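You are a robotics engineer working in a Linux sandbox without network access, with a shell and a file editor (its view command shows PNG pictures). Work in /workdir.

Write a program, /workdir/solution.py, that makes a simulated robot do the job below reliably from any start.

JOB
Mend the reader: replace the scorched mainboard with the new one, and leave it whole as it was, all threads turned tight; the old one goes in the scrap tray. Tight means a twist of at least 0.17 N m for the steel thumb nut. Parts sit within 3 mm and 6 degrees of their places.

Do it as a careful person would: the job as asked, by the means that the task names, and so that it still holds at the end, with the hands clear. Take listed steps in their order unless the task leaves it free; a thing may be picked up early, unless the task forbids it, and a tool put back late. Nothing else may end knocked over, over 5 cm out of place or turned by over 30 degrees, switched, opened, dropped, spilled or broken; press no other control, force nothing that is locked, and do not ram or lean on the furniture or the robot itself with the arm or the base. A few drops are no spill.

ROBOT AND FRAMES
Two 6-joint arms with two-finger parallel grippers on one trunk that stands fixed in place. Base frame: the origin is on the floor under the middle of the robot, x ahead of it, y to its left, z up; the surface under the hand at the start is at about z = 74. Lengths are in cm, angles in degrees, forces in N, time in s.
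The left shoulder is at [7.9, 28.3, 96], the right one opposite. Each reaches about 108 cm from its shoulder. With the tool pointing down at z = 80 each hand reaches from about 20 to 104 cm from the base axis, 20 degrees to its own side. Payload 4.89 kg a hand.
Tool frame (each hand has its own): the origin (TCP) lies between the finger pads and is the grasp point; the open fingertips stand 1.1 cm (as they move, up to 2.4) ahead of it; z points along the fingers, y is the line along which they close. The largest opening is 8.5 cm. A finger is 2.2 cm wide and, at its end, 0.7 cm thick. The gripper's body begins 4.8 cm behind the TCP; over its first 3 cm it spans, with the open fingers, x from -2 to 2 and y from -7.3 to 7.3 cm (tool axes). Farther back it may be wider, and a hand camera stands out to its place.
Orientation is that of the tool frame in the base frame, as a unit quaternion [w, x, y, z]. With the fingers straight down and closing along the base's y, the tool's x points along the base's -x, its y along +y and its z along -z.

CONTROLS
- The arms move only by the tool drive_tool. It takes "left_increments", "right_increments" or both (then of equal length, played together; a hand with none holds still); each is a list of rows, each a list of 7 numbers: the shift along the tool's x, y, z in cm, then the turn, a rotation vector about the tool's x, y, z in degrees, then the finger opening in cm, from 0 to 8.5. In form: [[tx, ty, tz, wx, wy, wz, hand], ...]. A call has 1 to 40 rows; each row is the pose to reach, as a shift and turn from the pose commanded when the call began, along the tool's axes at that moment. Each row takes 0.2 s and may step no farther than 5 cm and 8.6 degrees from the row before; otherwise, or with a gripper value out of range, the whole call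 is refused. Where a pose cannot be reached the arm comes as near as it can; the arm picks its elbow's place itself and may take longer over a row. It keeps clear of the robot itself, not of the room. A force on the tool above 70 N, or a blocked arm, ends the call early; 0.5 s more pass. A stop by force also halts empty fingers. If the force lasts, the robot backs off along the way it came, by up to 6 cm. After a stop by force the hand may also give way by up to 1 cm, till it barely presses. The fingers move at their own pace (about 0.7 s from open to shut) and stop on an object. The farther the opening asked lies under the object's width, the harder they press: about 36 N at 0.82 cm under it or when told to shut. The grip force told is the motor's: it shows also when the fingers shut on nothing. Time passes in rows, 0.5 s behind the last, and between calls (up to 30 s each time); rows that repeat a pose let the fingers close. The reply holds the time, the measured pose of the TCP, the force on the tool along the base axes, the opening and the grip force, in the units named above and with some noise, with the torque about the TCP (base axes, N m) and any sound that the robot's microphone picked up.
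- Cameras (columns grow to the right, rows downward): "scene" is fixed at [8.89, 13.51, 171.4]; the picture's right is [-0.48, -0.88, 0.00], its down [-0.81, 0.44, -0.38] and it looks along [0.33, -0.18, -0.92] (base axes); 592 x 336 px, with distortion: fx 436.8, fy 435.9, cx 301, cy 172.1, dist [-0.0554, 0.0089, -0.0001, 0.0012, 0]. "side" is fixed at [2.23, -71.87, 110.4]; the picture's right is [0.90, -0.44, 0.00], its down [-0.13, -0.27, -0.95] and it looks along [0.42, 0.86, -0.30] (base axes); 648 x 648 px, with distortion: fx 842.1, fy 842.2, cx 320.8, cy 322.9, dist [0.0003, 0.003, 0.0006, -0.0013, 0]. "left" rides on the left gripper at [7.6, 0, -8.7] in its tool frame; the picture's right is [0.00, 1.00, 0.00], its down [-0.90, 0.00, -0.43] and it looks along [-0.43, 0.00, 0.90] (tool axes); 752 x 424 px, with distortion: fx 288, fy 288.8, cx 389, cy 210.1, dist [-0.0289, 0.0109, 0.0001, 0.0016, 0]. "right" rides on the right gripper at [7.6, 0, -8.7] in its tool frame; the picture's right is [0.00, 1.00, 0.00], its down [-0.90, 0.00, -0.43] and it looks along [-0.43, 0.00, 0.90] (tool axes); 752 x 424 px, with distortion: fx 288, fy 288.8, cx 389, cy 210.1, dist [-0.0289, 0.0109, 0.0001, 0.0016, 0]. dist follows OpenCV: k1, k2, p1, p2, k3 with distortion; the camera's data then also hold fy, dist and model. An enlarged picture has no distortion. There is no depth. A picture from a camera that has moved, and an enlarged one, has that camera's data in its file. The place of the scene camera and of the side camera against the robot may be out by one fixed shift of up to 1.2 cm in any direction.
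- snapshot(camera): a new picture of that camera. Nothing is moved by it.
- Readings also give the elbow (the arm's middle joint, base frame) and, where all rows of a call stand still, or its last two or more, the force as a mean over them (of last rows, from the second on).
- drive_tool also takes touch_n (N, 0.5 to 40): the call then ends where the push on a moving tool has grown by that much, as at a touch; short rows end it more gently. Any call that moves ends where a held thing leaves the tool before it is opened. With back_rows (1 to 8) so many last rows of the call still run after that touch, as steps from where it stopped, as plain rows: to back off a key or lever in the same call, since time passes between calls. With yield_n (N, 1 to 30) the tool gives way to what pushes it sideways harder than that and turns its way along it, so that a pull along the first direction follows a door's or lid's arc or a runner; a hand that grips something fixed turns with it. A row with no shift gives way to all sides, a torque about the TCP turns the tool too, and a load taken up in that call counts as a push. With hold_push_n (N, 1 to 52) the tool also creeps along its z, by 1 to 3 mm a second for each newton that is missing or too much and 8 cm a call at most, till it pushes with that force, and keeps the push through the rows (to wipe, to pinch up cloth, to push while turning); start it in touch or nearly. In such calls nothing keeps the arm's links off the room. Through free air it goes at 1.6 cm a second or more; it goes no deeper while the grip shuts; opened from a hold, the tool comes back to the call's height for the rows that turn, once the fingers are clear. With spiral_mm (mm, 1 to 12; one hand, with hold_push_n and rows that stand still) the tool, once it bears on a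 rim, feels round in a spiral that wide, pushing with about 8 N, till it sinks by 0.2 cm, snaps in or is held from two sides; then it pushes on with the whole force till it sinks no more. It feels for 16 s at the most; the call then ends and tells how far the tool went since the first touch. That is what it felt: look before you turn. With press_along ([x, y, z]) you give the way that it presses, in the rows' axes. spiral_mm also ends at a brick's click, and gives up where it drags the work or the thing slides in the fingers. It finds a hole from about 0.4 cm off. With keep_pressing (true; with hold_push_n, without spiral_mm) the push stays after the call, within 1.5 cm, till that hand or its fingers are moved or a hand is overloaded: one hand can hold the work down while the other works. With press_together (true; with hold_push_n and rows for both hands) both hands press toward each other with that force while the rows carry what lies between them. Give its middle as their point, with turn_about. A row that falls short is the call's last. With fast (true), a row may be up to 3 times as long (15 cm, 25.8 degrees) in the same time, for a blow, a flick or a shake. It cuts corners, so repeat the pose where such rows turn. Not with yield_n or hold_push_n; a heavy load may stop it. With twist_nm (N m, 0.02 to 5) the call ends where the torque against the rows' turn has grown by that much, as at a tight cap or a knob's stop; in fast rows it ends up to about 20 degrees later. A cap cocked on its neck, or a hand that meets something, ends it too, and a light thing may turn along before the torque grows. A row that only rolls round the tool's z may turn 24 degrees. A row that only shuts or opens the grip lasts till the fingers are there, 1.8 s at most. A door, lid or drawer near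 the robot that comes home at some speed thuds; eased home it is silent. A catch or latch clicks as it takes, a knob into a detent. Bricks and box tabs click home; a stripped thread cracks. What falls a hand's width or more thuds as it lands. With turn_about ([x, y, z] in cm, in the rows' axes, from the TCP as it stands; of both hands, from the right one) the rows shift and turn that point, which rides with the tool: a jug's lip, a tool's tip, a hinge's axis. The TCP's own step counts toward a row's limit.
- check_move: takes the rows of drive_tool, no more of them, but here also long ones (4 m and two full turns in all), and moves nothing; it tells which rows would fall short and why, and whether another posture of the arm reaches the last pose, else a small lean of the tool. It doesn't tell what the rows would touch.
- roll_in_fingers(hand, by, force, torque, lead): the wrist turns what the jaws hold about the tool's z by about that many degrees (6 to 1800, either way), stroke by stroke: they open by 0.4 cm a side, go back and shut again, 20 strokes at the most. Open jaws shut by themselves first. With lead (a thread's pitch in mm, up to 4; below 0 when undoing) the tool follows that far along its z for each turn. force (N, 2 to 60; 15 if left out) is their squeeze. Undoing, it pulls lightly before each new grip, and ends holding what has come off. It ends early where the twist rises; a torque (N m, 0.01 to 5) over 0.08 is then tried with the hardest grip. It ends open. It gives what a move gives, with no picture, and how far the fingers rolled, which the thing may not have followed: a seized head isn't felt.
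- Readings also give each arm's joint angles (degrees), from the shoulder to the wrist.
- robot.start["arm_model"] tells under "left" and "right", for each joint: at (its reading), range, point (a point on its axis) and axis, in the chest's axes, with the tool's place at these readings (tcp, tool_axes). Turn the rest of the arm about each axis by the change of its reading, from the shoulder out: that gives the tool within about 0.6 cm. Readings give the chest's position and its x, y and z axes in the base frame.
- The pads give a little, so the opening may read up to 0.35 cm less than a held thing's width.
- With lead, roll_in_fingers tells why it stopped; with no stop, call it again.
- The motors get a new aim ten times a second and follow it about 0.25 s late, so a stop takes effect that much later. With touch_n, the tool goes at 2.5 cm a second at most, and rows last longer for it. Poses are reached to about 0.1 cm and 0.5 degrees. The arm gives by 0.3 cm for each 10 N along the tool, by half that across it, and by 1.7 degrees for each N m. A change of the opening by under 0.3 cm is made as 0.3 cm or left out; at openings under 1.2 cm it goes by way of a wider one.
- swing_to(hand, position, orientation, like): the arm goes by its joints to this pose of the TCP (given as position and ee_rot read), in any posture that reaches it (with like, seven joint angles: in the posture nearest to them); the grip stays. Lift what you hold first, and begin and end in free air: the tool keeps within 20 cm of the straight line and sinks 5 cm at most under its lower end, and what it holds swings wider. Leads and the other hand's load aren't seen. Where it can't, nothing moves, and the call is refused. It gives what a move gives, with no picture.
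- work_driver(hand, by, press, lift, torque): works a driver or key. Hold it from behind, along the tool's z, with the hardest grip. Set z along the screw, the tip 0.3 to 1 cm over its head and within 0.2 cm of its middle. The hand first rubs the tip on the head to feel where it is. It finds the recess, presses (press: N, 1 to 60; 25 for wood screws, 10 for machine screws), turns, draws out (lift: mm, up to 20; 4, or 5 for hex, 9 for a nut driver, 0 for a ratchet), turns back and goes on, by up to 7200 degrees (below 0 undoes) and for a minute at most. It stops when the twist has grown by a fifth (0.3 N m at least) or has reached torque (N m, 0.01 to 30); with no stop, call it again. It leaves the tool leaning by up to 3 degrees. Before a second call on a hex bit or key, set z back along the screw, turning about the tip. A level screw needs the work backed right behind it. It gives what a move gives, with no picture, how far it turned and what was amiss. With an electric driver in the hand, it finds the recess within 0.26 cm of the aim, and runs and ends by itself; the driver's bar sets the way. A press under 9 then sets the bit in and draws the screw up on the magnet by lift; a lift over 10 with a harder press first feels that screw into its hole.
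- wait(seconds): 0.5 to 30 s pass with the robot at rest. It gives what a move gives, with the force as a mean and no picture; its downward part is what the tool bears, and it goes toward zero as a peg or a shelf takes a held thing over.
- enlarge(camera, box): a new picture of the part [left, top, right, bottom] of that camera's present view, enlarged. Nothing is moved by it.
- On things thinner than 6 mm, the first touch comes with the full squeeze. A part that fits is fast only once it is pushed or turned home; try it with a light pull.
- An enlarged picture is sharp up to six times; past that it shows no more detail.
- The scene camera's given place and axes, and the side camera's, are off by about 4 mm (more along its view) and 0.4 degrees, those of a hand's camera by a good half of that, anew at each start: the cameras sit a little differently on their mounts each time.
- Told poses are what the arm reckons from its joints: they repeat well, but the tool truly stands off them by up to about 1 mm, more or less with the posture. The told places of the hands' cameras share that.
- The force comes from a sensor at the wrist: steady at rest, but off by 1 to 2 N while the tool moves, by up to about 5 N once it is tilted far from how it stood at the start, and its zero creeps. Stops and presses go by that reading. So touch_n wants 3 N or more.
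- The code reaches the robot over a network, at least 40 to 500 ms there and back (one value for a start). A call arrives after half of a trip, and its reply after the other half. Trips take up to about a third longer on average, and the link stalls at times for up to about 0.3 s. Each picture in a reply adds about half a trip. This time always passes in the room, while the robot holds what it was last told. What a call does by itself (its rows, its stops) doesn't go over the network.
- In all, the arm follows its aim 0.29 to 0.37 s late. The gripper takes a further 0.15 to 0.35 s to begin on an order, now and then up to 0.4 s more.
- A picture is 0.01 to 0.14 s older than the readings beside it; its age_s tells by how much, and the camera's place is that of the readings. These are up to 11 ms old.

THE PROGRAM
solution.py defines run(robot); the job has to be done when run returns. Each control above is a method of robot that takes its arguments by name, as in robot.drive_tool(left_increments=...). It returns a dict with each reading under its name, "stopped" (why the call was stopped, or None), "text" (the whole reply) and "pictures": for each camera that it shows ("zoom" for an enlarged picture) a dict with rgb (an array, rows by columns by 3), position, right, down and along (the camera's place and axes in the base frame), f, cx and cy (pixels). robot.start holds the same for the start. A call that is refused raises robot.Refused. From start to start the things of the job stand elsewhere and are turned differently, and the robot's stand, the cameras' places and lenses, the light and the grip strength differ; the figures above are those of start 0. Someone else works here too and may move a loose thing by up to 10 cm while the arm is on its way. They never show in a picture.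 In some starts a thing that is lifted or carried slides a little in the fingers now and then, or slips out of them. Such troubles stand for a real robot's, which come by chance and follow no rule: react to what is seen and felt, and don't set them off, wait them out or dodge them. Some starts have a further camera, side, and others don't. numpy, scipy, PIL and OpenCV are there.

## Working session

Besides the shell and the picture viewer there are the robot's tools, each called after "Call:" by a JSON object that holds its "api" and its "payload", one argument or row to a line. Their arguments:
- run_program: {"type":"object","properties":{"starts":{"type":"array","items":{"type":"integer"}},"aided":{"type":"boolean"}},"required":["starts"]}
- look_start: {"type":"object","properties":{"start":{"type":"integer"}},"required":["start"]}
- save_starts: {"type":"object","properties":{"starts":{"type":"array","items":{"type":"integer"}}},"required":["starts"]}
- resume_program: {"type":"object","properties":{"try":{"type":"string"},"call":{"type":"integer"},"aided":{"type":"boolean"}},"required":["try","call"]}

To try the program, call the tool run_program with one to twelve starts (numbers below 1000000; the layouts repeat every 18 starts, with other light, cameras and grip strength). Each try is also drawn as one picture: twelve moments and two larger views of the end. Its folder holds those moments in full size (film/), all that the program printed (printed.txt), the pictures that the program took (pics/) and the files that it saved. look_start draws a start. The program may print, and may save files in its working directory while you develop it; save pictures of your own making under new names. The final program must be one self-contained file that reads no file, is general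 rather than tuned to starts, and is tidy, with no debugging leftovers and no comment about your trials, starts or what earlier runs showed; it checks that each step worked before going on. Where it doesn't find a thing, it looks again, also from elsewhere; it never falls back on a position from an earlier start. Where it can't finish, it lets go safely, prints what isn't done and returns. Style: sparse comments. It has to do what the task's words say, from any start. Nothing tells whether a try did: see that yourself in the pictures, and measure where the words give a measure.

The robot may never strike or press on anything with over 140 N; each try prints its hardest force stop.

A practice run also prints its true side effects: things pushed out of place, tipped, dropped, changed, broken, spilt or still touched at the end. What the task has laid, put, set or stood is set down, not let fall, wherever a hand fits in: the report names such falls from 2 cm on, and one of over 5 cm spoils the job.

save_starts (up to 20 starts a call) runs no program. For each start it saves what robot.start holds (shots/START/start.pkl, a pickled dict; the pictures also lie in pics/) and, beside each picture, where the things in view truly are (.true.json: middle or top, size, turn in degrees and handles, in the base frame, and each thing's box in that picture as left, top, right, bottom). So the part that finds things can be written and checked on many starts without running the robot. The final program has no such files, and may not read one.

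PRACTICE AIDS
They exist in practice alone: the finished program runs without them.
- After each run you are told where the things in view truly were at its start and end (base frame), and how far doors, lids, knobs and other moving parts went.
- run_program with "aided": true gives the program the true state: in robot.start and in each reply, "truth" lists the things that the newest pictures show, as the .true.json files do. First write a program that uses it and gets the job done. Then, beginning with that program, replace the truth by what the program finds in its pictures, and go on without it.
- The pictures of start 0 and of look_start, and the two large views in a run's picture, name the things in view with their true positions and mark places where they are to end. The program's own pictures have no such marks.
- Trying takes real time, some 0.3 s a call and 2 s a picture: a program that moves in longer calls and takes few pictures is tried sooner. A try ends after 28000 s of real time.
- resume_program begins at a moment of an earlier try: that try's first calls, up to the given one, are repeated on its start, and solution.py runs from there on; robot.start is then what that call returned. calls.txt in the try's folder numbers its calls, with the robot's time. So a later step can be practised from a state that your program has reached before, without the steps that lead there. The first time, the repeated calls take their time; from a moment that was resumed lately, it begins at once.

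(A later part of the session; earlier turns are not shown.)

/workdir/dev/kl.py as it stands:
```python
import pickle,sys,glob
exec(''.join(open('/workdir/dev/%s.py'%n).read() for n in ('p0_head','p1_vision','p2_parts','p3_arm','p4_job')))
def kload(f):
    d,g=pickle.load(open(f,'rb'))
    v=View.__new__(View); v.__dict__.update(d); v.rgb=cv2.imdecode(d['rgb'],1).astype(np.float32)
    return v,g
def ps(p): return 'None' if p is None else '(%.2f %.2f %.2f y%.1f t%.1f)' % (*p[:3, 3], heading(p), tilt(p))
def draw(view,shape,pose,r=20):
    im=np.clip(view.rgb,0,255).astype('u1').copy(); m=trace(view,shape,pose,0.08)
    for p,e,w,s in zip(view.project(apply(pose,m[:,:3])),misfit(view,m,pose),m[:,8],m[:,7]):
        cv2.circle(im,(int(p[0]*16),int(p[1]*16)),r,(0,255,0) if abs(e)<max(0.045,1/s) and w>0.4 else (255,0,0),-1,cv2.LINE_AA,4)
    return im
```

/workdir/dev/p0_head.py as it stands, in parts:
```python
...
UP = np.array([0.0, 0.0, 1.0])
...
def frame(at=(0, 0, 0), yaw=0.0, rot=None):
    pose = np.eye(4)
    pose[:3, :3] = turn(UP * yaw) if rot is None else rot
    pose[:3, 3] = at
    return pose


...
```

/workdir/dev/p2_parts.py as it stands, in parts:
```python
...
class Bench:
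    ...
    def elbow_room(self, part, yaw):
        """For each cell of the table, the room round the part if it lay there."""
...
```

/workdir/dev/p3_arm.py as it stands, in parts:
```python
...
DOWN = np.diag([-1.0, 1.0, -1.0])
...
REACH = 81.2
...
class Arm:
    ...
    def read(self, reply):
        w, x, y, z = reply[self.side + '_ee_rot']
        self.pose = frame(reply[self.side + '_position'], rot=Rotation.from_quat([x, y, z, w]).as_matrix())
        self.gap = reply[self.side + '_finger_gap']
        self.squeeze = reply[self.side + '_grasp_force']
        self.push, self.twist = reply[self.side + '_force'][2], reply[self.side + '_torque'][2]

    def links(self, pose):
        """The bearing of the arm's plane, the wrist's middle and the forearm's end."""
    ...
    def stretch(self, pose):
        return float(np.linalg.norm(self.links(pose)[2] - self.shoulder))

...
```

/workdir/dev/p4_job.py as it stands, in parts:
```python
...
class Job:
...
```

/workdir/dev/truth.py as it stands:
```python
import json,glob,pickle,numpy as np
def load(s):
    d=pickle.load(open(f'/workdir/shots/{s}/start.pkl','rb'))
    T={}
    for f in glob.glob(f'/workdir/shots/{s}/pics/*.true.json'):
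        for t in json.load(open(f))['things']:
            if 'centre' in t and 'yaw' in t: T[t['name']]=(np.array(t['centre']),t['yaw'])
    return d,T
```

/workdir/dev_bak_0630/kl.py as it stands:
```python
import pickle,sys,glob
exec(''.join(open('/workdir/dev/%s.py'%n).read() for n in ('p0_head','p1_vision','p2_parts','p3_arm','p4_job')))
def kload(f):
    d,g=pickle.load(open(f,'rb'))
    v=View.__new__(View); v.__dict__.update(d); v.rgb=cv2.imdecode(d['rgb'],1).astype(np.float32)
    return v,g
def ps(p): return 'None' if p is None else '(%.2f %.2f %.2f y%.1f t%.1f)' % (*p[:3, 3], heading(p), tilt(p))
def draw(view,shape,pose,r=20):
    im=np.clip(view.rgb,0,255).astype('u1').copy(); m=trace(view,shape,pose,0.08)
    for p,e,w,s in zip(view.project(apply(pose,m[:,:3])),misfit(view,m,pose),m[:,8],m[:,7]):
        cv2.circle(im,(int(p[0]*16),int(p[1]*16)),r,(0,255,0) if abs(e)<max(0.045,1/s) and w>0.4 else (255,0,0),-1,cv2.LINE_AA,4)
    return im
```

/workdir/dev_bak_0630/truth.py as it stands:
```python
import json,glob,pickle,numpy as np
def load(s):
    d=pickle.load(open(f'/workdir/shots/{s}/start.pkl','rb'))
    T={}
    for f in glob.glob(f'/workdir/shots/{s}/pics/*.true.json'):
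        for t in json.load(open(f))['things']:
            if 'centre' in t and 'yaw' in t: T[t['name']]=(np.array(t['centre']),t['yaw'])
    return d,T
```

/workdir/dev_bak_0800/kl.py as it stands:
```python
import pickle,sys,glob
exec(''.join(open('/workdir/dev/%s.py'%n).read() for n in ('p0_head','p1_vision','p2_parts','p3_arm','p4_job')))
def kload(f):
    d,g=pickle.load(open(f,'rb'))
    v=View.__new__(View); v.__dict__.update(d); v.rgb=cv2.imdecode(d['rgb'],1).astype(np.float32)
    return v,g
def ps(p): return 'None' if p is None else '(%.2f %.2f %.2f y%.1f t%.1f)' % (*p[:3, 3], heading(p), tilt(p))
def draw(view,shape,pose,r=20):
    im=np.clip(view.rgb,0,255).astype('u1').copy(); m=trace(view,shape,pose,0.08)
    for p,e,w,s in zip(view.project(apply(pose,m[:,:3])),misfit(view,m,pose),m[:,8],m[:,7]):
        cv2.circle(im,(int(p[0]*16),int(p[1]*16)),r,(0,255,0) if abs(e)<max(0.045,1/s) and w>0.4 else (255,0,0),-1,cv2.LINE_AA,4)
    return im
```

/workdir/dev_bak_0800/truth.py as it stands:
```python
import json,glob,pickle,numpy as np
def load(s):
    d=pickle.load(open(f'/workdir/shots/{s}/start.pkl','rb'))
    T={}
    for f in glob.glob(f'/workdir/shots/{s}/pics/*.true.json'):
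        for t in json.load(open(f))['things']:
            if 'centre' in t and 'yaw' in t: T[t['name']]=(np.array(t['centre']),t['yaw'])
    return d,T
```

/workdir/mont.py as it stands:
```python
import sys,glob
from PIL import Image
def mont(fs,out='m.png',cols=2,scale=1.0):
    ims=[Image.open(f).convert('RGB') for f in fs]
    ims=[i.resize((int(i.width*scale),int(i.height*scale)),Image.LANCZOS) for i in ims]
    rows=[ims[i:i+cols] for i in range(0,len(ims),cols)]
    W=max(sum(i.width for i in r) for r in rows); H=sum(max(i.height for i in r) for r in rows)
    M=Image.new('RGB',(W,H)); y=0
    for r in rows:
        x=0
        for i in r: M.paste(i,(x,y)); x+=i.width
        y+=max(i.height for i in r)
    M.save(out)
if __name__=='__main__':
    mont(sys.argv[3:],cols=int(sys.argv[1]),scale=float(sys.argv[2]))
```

View /workdir/m.png

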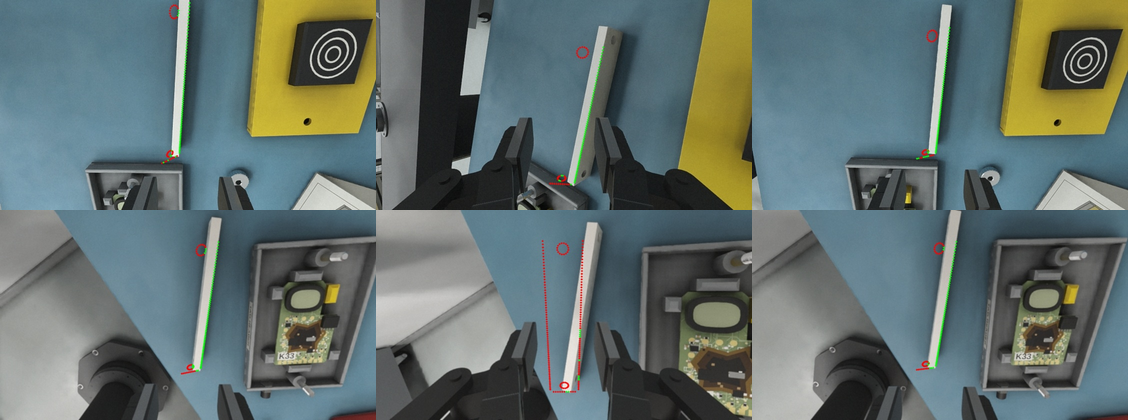

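```bash
cd /workdir/runs; grep -v "refine\|choose" 025_start1019/log.txt | awk '/DROP new/{c=1} c' | sed "s/\['head.*//" | cut -c1-170 | head -36 | grep -v "withdraw\|pick\|reach_round right"; echo; grep -v "refine\|choose" 025_start1023/log.txt | awk '/DROP new/{c=1} c' | sed "s/\['head.*//" | cut -c1-190 | grep -v "withdraw\|pick\|reach_round right\|  l 1 \|measure\|find right" | head -110; cd ..; python mont.py 3 0.5 $(ls runs/025_start1019/v023* | head -1) $(ls runs/025_start1023/v02[2-8]*A.jpg | head -8)
```

```text
[ 229  601.0] DROP new board 11 of 16
[ 230  605.2]     r 16 {'touch_n': 7} [ 98.32 -21.17  81.68] w-106 t16.1 gap 6.0 0.0 F [1.7, -0.1, 0.1] T [0.01, 0.21, 0.06]  
[ 231  606.5]     l 1  [ 39.91  39.9  102.05] w-19 t0.2 gap 3.79 0.0 F [0.2, 0.3, 0.1] T [-0.05, 0.02, 0.0]  
[ 232  608.1]     r 1  [ 98.32 -21.17  81.68] w-106 t16.1 gap 6.79 0.0 F [1.4, -0.3, 0.3] T [0.03, 0.18, 0.05]  
[ 233  610.2]     r 5  [ 97.48 -21.3   88.38] w-106 t16.1 gap 6.79 0.0 F [1.4, -0.1, 0.6] T [0.0, 0.17, 0.06]  
[ 233  610.2]    -> right  [ 98.32 -21.16  77.03] w-106 t16 width 5.60 cost 2.0 crowd 0.0 sink 0.00 stretch 80.8 room 5.3
[ 233  610.2] find right new board 
[ 234  613.4]     r 10  [ 94.56 -23.88  88.16] w-134 t0.3 gap 6.79 0.0 F [0.5, 0.0, -0.1] T [0.0, 0.04, -0.02]  
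[ 234  613.4] measure right new board  
[ 235  613.4]    -> new board (99.59 -20.19 75.40 y-105.8 t0.0) from (98.63 -20.05 75.40 y-105.6 t0.0) anyhow
[ 235  613.4]    -> right MAKESHIFT [ 98.62 -23.61  77.03] w-105 t16 width 5.60 cost 4.7 crowd 8.4 sink 0.68 stretch 80.7 room 3.2
[ 236  617.6]     r 10  [ 97.7  -23.81  88.29] w-105 t15.9 gap 6.79 0.2 F [1.0, 0.3, 0.7] T [-0.03, 0.14, 0.05]  
[ 237  621.9]     r 16 {'touch_n': 5} [ 98.59 -23.61  81.63] w-105 t15.9 gap 6.79 0.1 F [1.3, 0.1, 1.2] T [-0.04, 0.15, 0.05]  
[ 238  623.5]     r 2  [ 98.66 -23.55  82.22] w-105 t16.3 gap 6.79 0.0 F [1.4, -0.1, 0.2] T [0.02, 0.16, 0.05]  
[ 239  624.9]     r 2  [ 98.62 -23.66  82.22] w-105 t15.9 gap 6.79 0.0 F [1.4, 0.1, 0.1] T [0.01, 0.17, 0.06]  
[ 240  630.1]     r 20 {'touch_n': 5} [ 98.67 -23.62  77.55] w-105 t15.9 gap 6.79 0.1 F [1.7, -0.2, 0.7] T [0.0, 0.2, 0.09]  
[ 241  632.3]     r 1  [ 98.68 -23.64  77.61] w-105 t16.3 gap 5.59 21.6 F [1.6, -0.5, 0.6] T [0.05, 0.21, 0.09]  
[ 242  636.2]     r 14 {'touch_n': 7} [ 98.71 -23.64  82.72] w-105 t16.3 gap 5.59 21.1 F [1.3, -0.5, -0.4] T [0.09, 0.16, 0.08]  
[ 243  637.4]     l 1  [ 39.91  39.9  102.05] w-19 t0.2 gap 3.79 0.0 F [0.2, -0.1, 0.1] T [0.01, 0.0, 0.01]  
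[ 244  639.0]     r 3  [ 98.71 -23.64  82.74] w-105 t16.3 gap 5.59 21.7 F [1.5, -0.4, -0.2] T [0.07, 0.19, 0.09]  
[ 244  639.0] lay_aside right
[ 244  639.0] reserve_spot new board
[ 244  639.0] TROUBLE in reserve_spot there is no free place for the new board
[ 244  639.0] TROUBLE in lay_aside there is no free place for the new board
[ 245  640.8]     l 1  [ 39.91  39.9  102.05] w-19 t0.2 gap 3.79 0.2 F [0.3, -0.3, 0.0] T [0.03, 0.02, 0.01]  
[ 246  642.4]     r 3  [ 98.71 -23.64  82.73] w-105 t16.3 gap 5.59 21.3 F [1.2, -0.3, -0.1] T [0.05, 0.15, 0.06]  
[ 246  642.4] lay_aside right
[ 246  642.4] reserve_spot new board

[ 216  471.9] DROP new board 0 of 12
[ 217  474.0]     r 5  [ 87.93 -20.25  82.49] w-85 t0.3 gap 6.01 0.1 F [-0.8, 0.3, 0.3] T [-0.04, -0.11, -0.02]  
[ 217  474.0] TROUBLE in find the new board slipped from the fingers
[ 219  476.1]     r 1  [ 87.93 -20.25  82.5 ] w-85 t0.4 gap 6.8 0.0 F [-0.9, 0.3, 0.0] T [-0.03, -0.13, -0.02]  
[ 220  477.8]     r 5  [ 87.9  -20.25  88.14] w-85 t0.4 gap 6.8 0.0 F [-0.3, 0.3, 0.1] T [-0.04, -0.04, 0.0]  
[ 220  477.8]    -> right  [ 87.88 -20.28  77.11] w-86 t0 width 5.60 cost 0.0 crowd 0.0 sink 0.00 stretch 73.8 room 10.8
[ 221  479.4]     r 4  [ 88.64 -24.44  88.1 ] w-83 t0.4 gap 6.8 0.1 F [0.1, 1.0, 0.3] T [-0.14, 0.02, 0.0]  
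[ 222  479.4]    -> new board None from (87.78 -19.69 75.40 y-79.9 t0.0) anyhow
[ 223  479.4]       search 14 74.0 (84.58 -21.09 74.00 y-84.0 t0.0) 0.66 (75.78 -20.49 74.00 y0.0 t0.0) 0.65 (83.78 -24.69 74.00 y66.0 t0.0) 0.41
[ 223  479.4]       search 14 76.0 (76.58 -19.89 76.00 y0.0 t0.0) 0.69 (84.98 -20.69 76.00 y-84.0 t0.0) 0.56 (80.38 -20.49 76.00 y162.0 t0.0) 0.41
[ 223  479.4]       search 14 78.0 (85.58 -19.89 78.00 y-84.0 t0.0) 0.43 (77.18 -19.29 78.00 y0.0 t0.0) 0.42 (80.98 -20.29 78.00 y162.0 t0.0) 0.40
[ 223  479.4]       search 14 79.6 (83.98 -20.89 79.60 y150.0 t0.0) 0.38 (80.78 -18.89 79.60 y0.0 t0.0) 0.37 (87.78 -20.49 79.60 y180.0 t0.0) 0.36
[ 224  491.7]     r 6  [ 85.03 -26.01  88.16] w-86 t0.4 gap 6.8 0.0 F [-0.3, 0.3, 0.3] T [-0.04, -0.06, -0.01]  
[ 225  491.7]    -> new board (84.63 -20.91 75.00 y-88.1 t16.4) from (84.58 -21.09 74.00 y-84.0 t0.0) anyhow
[ 225  491.7]    -> right  [ 84.18 -21.6   76.61] w-93 t16 width 5.60 cost 0.0 crowd 32.5 sink 3.02 stretch 63.2 room 8.6
[ 225  491.7] draw_out right new board 
[ 226  502.5]     r 19  [ 84.33 -21.11  88.11] w-5 t0.2 gap 0.0 36.0 F [-0.5, 0.5, 0.1] T [-0.06, -0.08, 0.0]  
[ 227  510.5]     r 37 {'touch_n': 4} [ 84.19 -21.13  78.05] w-5 t0.2 gap 0.0 35.8 F [-0.9, 1.0, 0.9] T [-0.12, -0.13, -0.02] stopped in row 37 (right hand): the force on the tool changed by
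[ 228  514.1]     r 14 {'hold_push_n': 5} [ 82.31 -22.77  77.4 ] w-4 t0.2 gap 0.0 36.2 F [-0.1, 0.8, 0.6] T [-0.08, -0.01, 0.02]  
[ 228  514.1] TROUBLE in draw_out the new board had to be drawn into the open
[ 230  516.9]     r 6  [ 82.28 -22.72  88.17] w-4 t0.3 gap 0.0 36.1 F [-1.0, 1.0, 0.7] T [-0.13, -0.16, -0.03]  
[ 230  516.9]    -> right MAKESHIFT [ 82.92 -25.24  76.24] w-90 t10 width 5.61 cost 3.1 crowd 13.7 sink 0.86 stretch 63.5 room 6.1
[ 231  522.2]     r 20  [ 83.15 -27.11  88.12] w-90 t0.2 gap 6.77 0.1 F [0.1, 1.2, 0.7] T [-0.16, 0.0, 0.01]  
[ 232  522.2]    -> new board (83.45 -21.99 74.04 y-90.9 t0.0) from (83.08 -22.18 75.00 y-88.1 t16.4) anyhow
[ 232  522.2]    -> right  [ 83.44 -22.59  75.75] w-95 t0 width 5.60 cost 0.0 crowd 24.5 sink 1.79 stretch 68.8 room 9.0
[ 232  522.2] draw_out right new board 
[ 233  534.0]     r 22  [ 83.33 -22.28  88.05] w-5 t0.0 gap 0.0 32.2 F [-0.3, 0.6, -0.7] T [-0.09, -0.04, -0.01]  
[ 234  542.9]     r 40 {'touch_n': 4} [ 83.37 -22.3   76.9 ] w-5 t0.0 gap 0.0 31.9 F [-1.1, 0.6, 2.6] T [-0.08, -0.04, 0.0] stopped in row 40 (right hand): the force on the tool changed by a
[ 236  547.2]     r 1  [ 82.44 -24.61  76.89] w-3 t0.0 gap 0.0 34.8 F [1.0, 2.9, 2.1] T [-0.24, 0.04, -0.02]  
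[ 236  547.2]     r 14 {'hold_push_n': 5} [ 82.44 -24.61  76.89] w-3 t0.0 gap 0.0 34.8 F [1.0, 2.9, 2.1] T [-0.24, 0.04, -0.02]  
[ 236  547.2] TROUBLE in draw_out the new board had to be drawn into the open
[ 238  550.1]     r 7  [ 82.38 -24.62  88.02] w-3 t0.0 gap 0.0 32.2 F [-0.7, 0.4, -0.2] T [-0.04, -0.12, 0.0]  
[ 238  550.1]    -> right  [ 82.68 -24.44  75.75] w86 t0 width 5.60 cost 0.0 crowd 20.4 sink 1.45 stretch 67.6 room 7.6
[ 239  556.1]     r 22  [ 82.81 -18.75  88.06] w82 t0.2 gap 6.86 0.1 F [-1.0, 1.5, 0.4] T [-0.21, -0.15, -0.01]  
[ 240  556.1]    -> new board (82.50 -24.34 74.03 y-92.0 t0.0) from (82.69 -23.84 74.04 y-90.9 t0.0) anyhow
[ 240  556.1]    -> right  [ 82.48 -24.94  75.74] w85 t0 width 5.60 cost 0.0 crowd 10.8 sink 0.75 stretch 67.3 room 7.2
[ 240  556.1] draw_out right new board 
[ 241  568.4]     r 25  [ 83.43 -24.69  88.39] w-3 t20.0 gap 0.0 32.3 F [-0.6, 0.5, -0.2] T [-0.07, -0.05, 0.03]  
[ 242  577.4]     r 40 {'touch_n': 4} [ 83.38 -24.66  77.13] w-3 t20.0 gap 0.0 32.7 F [-1.2, 0.2, 0.3] T [-0.02, -0.17, -0.01] stopped in row 40 (right hand): the force on the tool changed b
[ 244  581.8]     r 1  [ 84.23 -27.03  77.1 ] w-1 t19.9 gap 0.0 35.4 F [-0.1, 1.3, 1.8] T [-0.05, -0.07, 0.04]  
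[ 244  581.8]     r 14 {'hold_push_n': 5} [ 84.23 -27.03  77.1 ] w-1 t19.9 gap 0.0 35.4 F [-0.1, 1.3, 1.8] T [-0.05, -0.07, 0.04]  
[ 244  581.8] TROUBLE in draw_out the new board had to be drawn into the open
[ 246  584.7]     r 7  [ 84.12 -26.97  88.28] w-1 t19.9 gap 0.0 32.4 F [-0.8, -0.1, 0.3] T [0.0, -0.11, -0.01]  
[ 246  584.7]    -> right MAKESHIFT [ 83.12 -25.94  75.74] w86 t0 width 5.60 cost 2.3 crowd 11.1 sink 0.75 stretch 67.7 room 6.5
[ 247  591.3]     r 25  [ 83.34 -21.24  88.11] w83 t0.1 gap 6.77 0.0 F [-0.7, 1.1, -0.4] T [-0.16, -0.12, 0.0]  
[ 248  591.3]    -> new board (83.24 -26.68 74.03 y-92.0 t0.0) from (83.11 -26.24 74.03 y-92.0 t0.0) anyhow
[ 248  591.3]    -> right MAKESHIFT [ 83.13 -29.95  75.72] w92 t8 width 5.60 cost 4.2 crowd 2.5 sink 0.50 stretch 66.4 room 0.4
[ 248  591.3]    -> right MAKESHIFT [ 83.13 -29.95  75.72] w92 t8 width 5.60 cost 4.2 crowd 2.5 sink 0.50 stretch 66.4 room 0.4
[ 249  594.8]     r 8  [ 82.87 -27.07  88.12] w90 t7.5 gap 6.77 0.0 F [-1.1, 0.6, 0.7] T [-0.08, -0.15, 0.0] stopped in row 8 (right hand): the arm was blocked (forearm on something outside)
[ 249  594.8] TROUBLE in reach_round the right arm was stopped
[ 251  597.0]     r 3  [ 82.85 -27.04  88.22] w90 t7.5 gap 6.77 0.0 F [-0.5, 0.2, 0.3] T [0.0, -0.09, 0.0]  ['hardest press of base, trunk or arm so far: 76 N']
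[ 251  597.0]    -> right MAKESHIFT [ 83.13 -29.95  75.72] w92 t8 width 5.60 cost 4.2 crowd 2.5 sink 0.50 stretch 66.4 room 0.4
[ 252  599.0]     r 6  [ 83.43 -21.67  88.09] w83 t0.3 gap 6.77 0.1 F [-0.1, 0.1, -0.4] T [0.01, -0.04, -0.01]  ['hardest press of base, trunk or arm so far: 76 N']
[ 253  599.0]    -> new board (83.25 -26.70 74.03 y-92.0 t0.0) from (83.24 -26.68 74.03 y-92.0 t0.0) anyhow
[ 253  599.0]    -> right MAKESHIFT [ 83.15 -29.7   75.74] w89 t0 width 5.60 cost 2.7 crowd 2.2 sink 0.35 stretch 67.1 room 3.5
[ 253  599.0]    -> right MAKESHIFT [ 83.15 -29.7   75.74] w89 t0 width 5.60 cost 2.7 crowd 2.2 sink 0.35 stretch 67.1 room 3.5
[ 254  601.6]     r 7  [ 83.18 -29.81  88.18] w89 t0.4 gap 6.77 0.0 F [-0.6, 1.1, 0.0] T [-0.14, -0.08, 0.0]  ['hardest press of base, trunk or arm so far: 76 N']
[ 255  606.0]     r 19 {'touch_n': 5} [ 83.14 -29.55  80.3 ] w89 t0.4 gap 6.77 0.0 F [-0.6, 0.5, 0.0] T [-0.07, -0.09, 0.0]  ['hardest press of base, trunk or arm so far: 76 N']
[ 256  607.1]     r 2  [ 83.12 -29.73  80.61] w89 t0.5 gap 6.77 0.0 F [-0.1, 0.0, 0.8] T [0.02, -0.01, -0.01]  ['hardest press of base, trunk or arm so far: 76 N']
[ 257  608.2]     r 2  [ 83.13 -29.75  80.59] w89 t0.3 gap 6.77 0.0 F [-0.9, 0.4, 0.1] T [-0.04, -0.13, -0.02]  ['hardest press of base, trunk or arm so far: 76 N']
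[ 258  611.5]     r 20 {'touch_n': 5} [ 83.19 -29.71  78.29] w89 t0.3 gap 6.8 0.2 F [-0.4, 0.6, 1.1] T [-0.03, -0.08, 0.02] stopped in row 13 (right hand): the force on the tool changed by a
[ 258  611.5] TROUBLE in reach_round the fingers met something on the way to the new board
[ 260  614.2]     r 6  [ 83.1  -29.65  88.12] w89 t0.4 gap 6.77 0.1 F [-0.3, 0.7, 0.0] T [-0.08, -0.06, -0.01]  ['hardest press of base, trunk or arm so far: 76 N']
[ 260  614.2]    -> right MAKESHIFT [ 83.15 -29.7   75.74] w89 t0 width 5.60 cost 2.7 crowd 2.2 sink 0.35 stretch 67.1 room 3.5
[ 261  616.4]     r 7  [ 83.43 -21.7   88.11] w83 t0.4 gap 6.77 0.0 F [-0.1, 0.0, -0.4] T [-0.01, -0.02, 0.01]  ['hardest press of base, trunk or arm so far: 76 N']
[ 262  616.4]    -> new board (83.24 -26.68 74.03 y-92.0 t0.0) from (83.25 -26.70 74.03 y-92.0 t0.0) anyhow
[ 262  616.4]    -> right MAKESHIFT [ 83.25 -26.38  75.74] w86 t0 width 5.60 cost 2.3 crowd 11.6 sink 0.75 stretch 67.8 room 6.1
[ 262  616.4] draw_out right new board 
[ 263  622.7]     r 22  [ 83.3  -27.02  88.11] w-1 t0.2 gap 0.0 36.7 F [-0.7, 0.9, 0.0] T [-0.09, -0.11, 0.01]  ['hardest press of base, trunk or arm so far: 76 N']
[ 264  631.6]     r 40 {'touch_n': 4} [ 83.25 -26.99  76.89] w-1 t0.3 gap 0.0 36.1 F [-0.5, 1.1, 0.1] T [-0.15, -0.09, 0.01] stopped in row 40 (right hand): the force on the tool changed by 
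[ 266  635.9]     r 1  [ 83.27 -29.5   76.87] w1 t0.1 gap 0.0 35.5 F [-0.7, 0.3, 0.2] T [-0.06, -0.07, -0.01]  ['hardest press of base, trunk or arm so far: 76 N']
[ 266  635.9]     r 14 {'hold_push_n': 5} [ 83.27 -29.5   76.87] w1 t0.1 gap 0.0 35.5 F [-0.7, 0.3, 0.2] T [-0.06, -0.07, -0.01]  ['hardest press of base, trunk or arm so far: 76 N']
[ 266  635.9] TROUBLE in draw_out the new board had to be drawn into the open
[ 268  638.9]     r 7  [ 83.3  -29.5   88.12] w1 t0.2 gap 0.0 36.1 F [0.2, 0.4, -0.5] T [-0.06, 0.04, -0.01]  ['hardest press of base, trunk or arm so far: 76 N']
[ 268  638.9]    -> right MAKESHIFT [ 83.25 -30.48  75.74] w89 t0 width 5.60 cost 2.4 crowd 0.7 sink 0.35 stretch 67.1 room 2.9
[ 269  644.7]     r 21  [ 83.51 -23.63  88.1 ] w84 t0.1 gap 6.86 0.1 F [-0.3, 1.5, 0.1] T [-0.21, -0.06, 0.0]  ['hardest press of base, trunk or arm so far: 76 N']
[ 270  644.7]    -> new board (83.32 -29.16 74.03 y-92.0 t0.0) from (83.31 -28.68 74.03 y-92.0 t0.0) anyhow
[ 270  644.7]    -> right  [ 83.3  -29.76  75.74] w89 t0 width 5.60 cost 0.0 crowd 2.2 sink 0.35 stretch 67.2 room 3.5
[ 270  644.7]    -> right  [ 83.3  -29.76  75.74] w89 t0 width 5.60 cost 0.0 crowd 2.2 sink 0.35 stretch 67.2 room 3.5
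[ 271  647.2]     r 7  [ 83.31 -29.84  88.14] w89 t0.1 gap 6.86 0.0 F [-0.1, 0.9, -0.4] T [-0.13, -0.03, 0.01]  ['hardest press of base, trunk or arm so far: 76 N']
[ 272  652.6]     r 23 {'touch_n': 5} [ 83.37 -29.73  78.26] w89 t0.1 gap 6.86 0.1 F [0.2, 0.3, 0.7] T [-0.05, 0.04, 0.03]  ['hardest press of base, trunk or arm so far: 76 N']
[ 273  652.6]    -> new board (83.35 -29.16 74.03 y-91.9 t0.0) from (83.32 -29.16 74.03 y-92.0 t0.0) 
[ 274  654.0]     r 2  [ 83.34 -29.8   78.61] w89 t0.1 gap 6.86 0.1 F [0.0, 0.1, 0.8] T [-0.01, -0.01, 0.0]  ['hardest press of base, trunk or arm so far: 76 N']
[ 275  655.5]     r 12 {'touch_n': 5} [ 83.28 -29.77  78.26] w89 t0.2 gap 6.86 0.1 F [0.0, 1.1, 1.7] T [-0.17, -0.06, 0.02] stopped in row 5 (right hand): the force on the tool changed by as
[ 275  655.5] TROUBLE in reach_round the fingers met something on the way to the new board
[ 277  658.2]     r 6  [ 83.19 -29.74  88.09] w89 t0.1 gap 6.86 0.0 F [-0.5, 1.3, 0.3] T [-0.19, -0.09, 0.0]  ['hardest press of base, trunk or arm so far: 76 N']
[ 277  658.2]    -> right MAKESHIFT [ 83.29 -30.96  75.74] w90 t0 width 5.60 cost 2.4 crowd 0.7 sink 0.35 stretch 67.0 room 2.5
[ 278  660.4]     r 7  [ 83.54 -24.15  88.1 ] w85 t0.0 gap 6.86 0.0 F [-0.2, 0.3, -0.3] T [-0.04, -0.03, 0.01]  ['hardest press of base, trunk or arm so far: 76 N']
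[ 279  660.4]    -> new board (83.33 -29.16 74.03 y-92.0 t0.0) from (83.35 -29.16 74.03 y-91.9 t0.0) anyhow
[ 279  660.4]    -> right MAKESHIFT [ 83.27 -30.96  75.74] w90 t0 width 5.60 cost 2.4 crowd 0.7 sink 0.35 stretch 67.0 room 2.5
[ 279  660.4]    -> right MAKESHIFT [ 83.27 -30.96  75.74] w90 t0 width 5.60 cost 2.4 crowd 0.7 sink 0.35 stretch 67.0 room 2.5
[ 280  663.0]     r 7  [ 83.32 -30.95  88.15] w90 t0.1 gap 6.86 0.0 F [-0.3, 0.8, 0.7] T [-0.09, -0.04, 0.02]  ['hardest press of base, trunk or arm so far: 76 N']
[ 281  667.4]     r 19 {'touch_n': 5} [ 83.25 -31.01  80.26] w90 t0.4 gap 6.86 0.1 F [-0.8, 0.5, 0.1] T [-0.07, -0.13, 0.0]  ['hardest press of base, trunk or arm so far: 76 N']
[ 282  668.5]     r 2  [ 83.27 -30.99  80.63] w90 t0.1 gap 6.86 0.0 F [-0.6, 0.6, 0.5] T [-0.08, -0.07, -0.01]  ['hardest press of base, trunk or arm so far: 76 N']
[ 283  673.2]     r 20 {'touch_n': 5} [ 83.24 -30.95  76.1 ] w90 t0.1 gap 6.86 0.1 F [-0.3, 1.2, 0.5] T [-0.17, -0.07, 0.03]  ['hardest press of base, trunk or arm so far: 76 N']
[ 284  674.4]     r 1  [ 83.24 -30.96  76.12] w90 t0.2 gap 5.61 22.3 F [-0.3, 1.3, 0.6] T [-0.19, -0.08, 0.02]  ['hardest press of base, trunk or arm so far: 76 N']
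[ 285  678.7]     r 18 {'touch_n': 7} [ 83.24 -30.92  82.49] w90 t0.2 gap 5.61 22.1 F [-1.3, 0.9, 0.1] T [-0.12, -0.2, -0.01]  ['hardest press of base, trunk or arm so far: 76 N']
[ 287  680.9]     r 3  [ 83.24 -30.91  82.5 ] w90 t0.2 gap 5.61 22.1 F [-1.2, 0.9, 0.0] T [-0.12, -0.19, -0.01]  ['hardest press of base, trunk or arm so far: 76 N']
[ 287  680.9] lay_aside right
[ 287  680.9] reserve_spot new board
[ 287  680.9] TROUBLE in reserve_spot there is no free place for the new board
[ 287  680.9] TROUBLE in lay_aside there is no free place for the new board
[ 289  683.5]     r 3  [ 83.23 -30.9   82.58] w90 t0.2 gap 5.61 21.7 F [-0.6, 0.3, 0.4] T [-0.04, -0.11, 0.0]  ['hardest press of base, trunk or arm so far: 76 N']
[ 289  683.5] lay_aside right
[ 289  683.5] reserve_spot new board
[ 289  683.5] TROUBLE in reserve_spot there is no free place for the new board
[ 289  683.5] TROUBLE in lay_aside there is no free place for the new board
[ 291  685.7]     r 1  [ 83.23 -30.9   82.57] w90 t0.2 gap 5.61 21.9 F [-0.5, 0.0, 0.4] T [0.0, -0.1, 0.0]  ['hardest press of base, trunk or arm so far: 76 N']
[ 293  687.4]     r 1  [ 83.23 -30.9   82.57] w90 t0.2 gap 5.61 21.9 F [-0.6, 0.3, 0.4] T [-0.04, -0.11, 0.01]  ['hardest press of base, trunk or arm so far: 76 N']
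[ 293  687.4] lay_aside right
```

View /workdir/m.png

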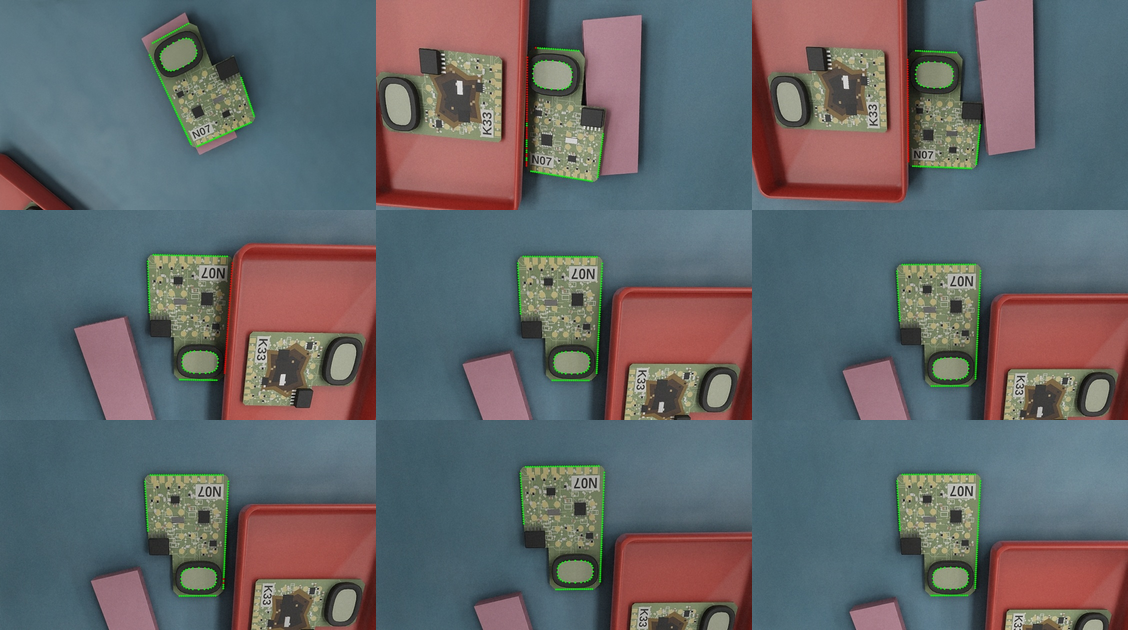

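```bash
cd /workdir/dev; cat > st.py <<'EOF'
exec(open('/workdir/dev/kl.py').read())
from truth import load
def job_at(run,step):
    st=pickle.load(open('/workdir/runs/%s/state%d.pkl'%(run,step),'rb'))
    d,T=load(0); d=dict(d); d['pictures']=st['pictures']
    class R: start=d
    job=Job(R)
    for t,x in zip(job.bench.things,st['things']): t.__dict__.update(x)
    for a,x in zip(job.arms,st['arms']): a.__dict__.update(x); a.pose=frame(a.rest_at,rot=DOWN)
    job.bench.leaflet,job.bench.free,job.bench.outline=st['leaflet'],st['free'],st['outline']
    return job
EOF
cat > t19.py <<'EOF'
exec(open('st.py').read())
ims=[]
for run in ('025_start1019','025_start1023'):
    job=job_at(run,6); p=job.new; arm=job.arms[1]
    print([(t.name,ps(t.pose)) for t in job.bench.things], job.bench.outline[:,0].min(0), job.bench.outline[:,0].max(0))
    room=job.bench.elbow_room(p,-92)
    reach=np.array([[ (lambda t:(arm.stretch(t)<REACH-4) + 2*(arm.room(t)>2.5))(frame(c+UP*4,rot=DOWN)) for c in row] for row in job.bench.cells])
    im=np.dstack([job.bench.free*120+np.clip(room,0,4)*30,(room>1.25)*255,(reach==3)*200]).astype('u1')
    ims.append(cv2.resize(im[::-1,::-1],None,fx=4,fy=4,interpolation=0))
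    print([ (a.side, round(a.room(a.pose),1), a.links(a.pose)[2].round(1)) for a in job.arms])
cv2.imwrite('/workdir/m.png',np.hstack(ims))
EOF
python t19.py
```

```text
[('housing', '(78.23 1.71 74.00 y57.6 t0.0)'), ('scrap tray', '(75.95 -20.27 74.00 y90.0 t0.0)'), ('spare rest', '(98.10 -19.50 74.00 y-108.0 t0.0)'), ('cover', '(79.00 29.00 74.00 y60.0 t0.0)'), ('clamp bar', '(70.05 12.10 74.00 y60.3 t0.0)'), ('scorched board', '(76.03 -20.22 74.40 y179.9 t0.0)'), ('new board', '(98.10 -19.50 75.40 y-108.0 t0.0)'), ('first thumb nut', '(80.95 18.04 74.00 y-0.0 t0.0)'), ('second thumb nut', '(66.00 19.00 74.00 y0.0 t0.0)')] [ 62. -47.] [132.  58.]
[('left', 4.3, array([ 26.1,  49.2, 126.2])), ('right', 5.5, array([ 32.6, -40.8, 126.2]))]
[('housing', '(86.82 0.93 74.00 y84.7 t0.0)'), ('scrap tray', '(75.84 -20.32 74.00 y89.9 t0.0)'), ('spare rest', '(87.60 -20.40 74.00 y-78.0 t0.0)'), ('cover', '(85.58 24.86 74.00 y80.9 t0.0)'), ('clamp bar', '(71.97 -0.14 74.00 y82.9 t0.0)'), ('scorched board', '(75.89 -20.33 74.40 y-0.3 t0.0)'), ('new board', '(87.60 -20.40 75.40 y-78.0 t0.0)'), ('first thumb nut', '(77.00 -2.00 74.00 y-6.0 t0.0)'), ('second thumb nut', '(69.99 15.97 74.00 y0.0 t0.0)')] [ 62. -49.] [131.  57.]
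[('left', 4.3, array([ 26.1,  49.2, 126.2])), ('right', 5.5, array([ 32.6, -40.8, 126.2]))]
```

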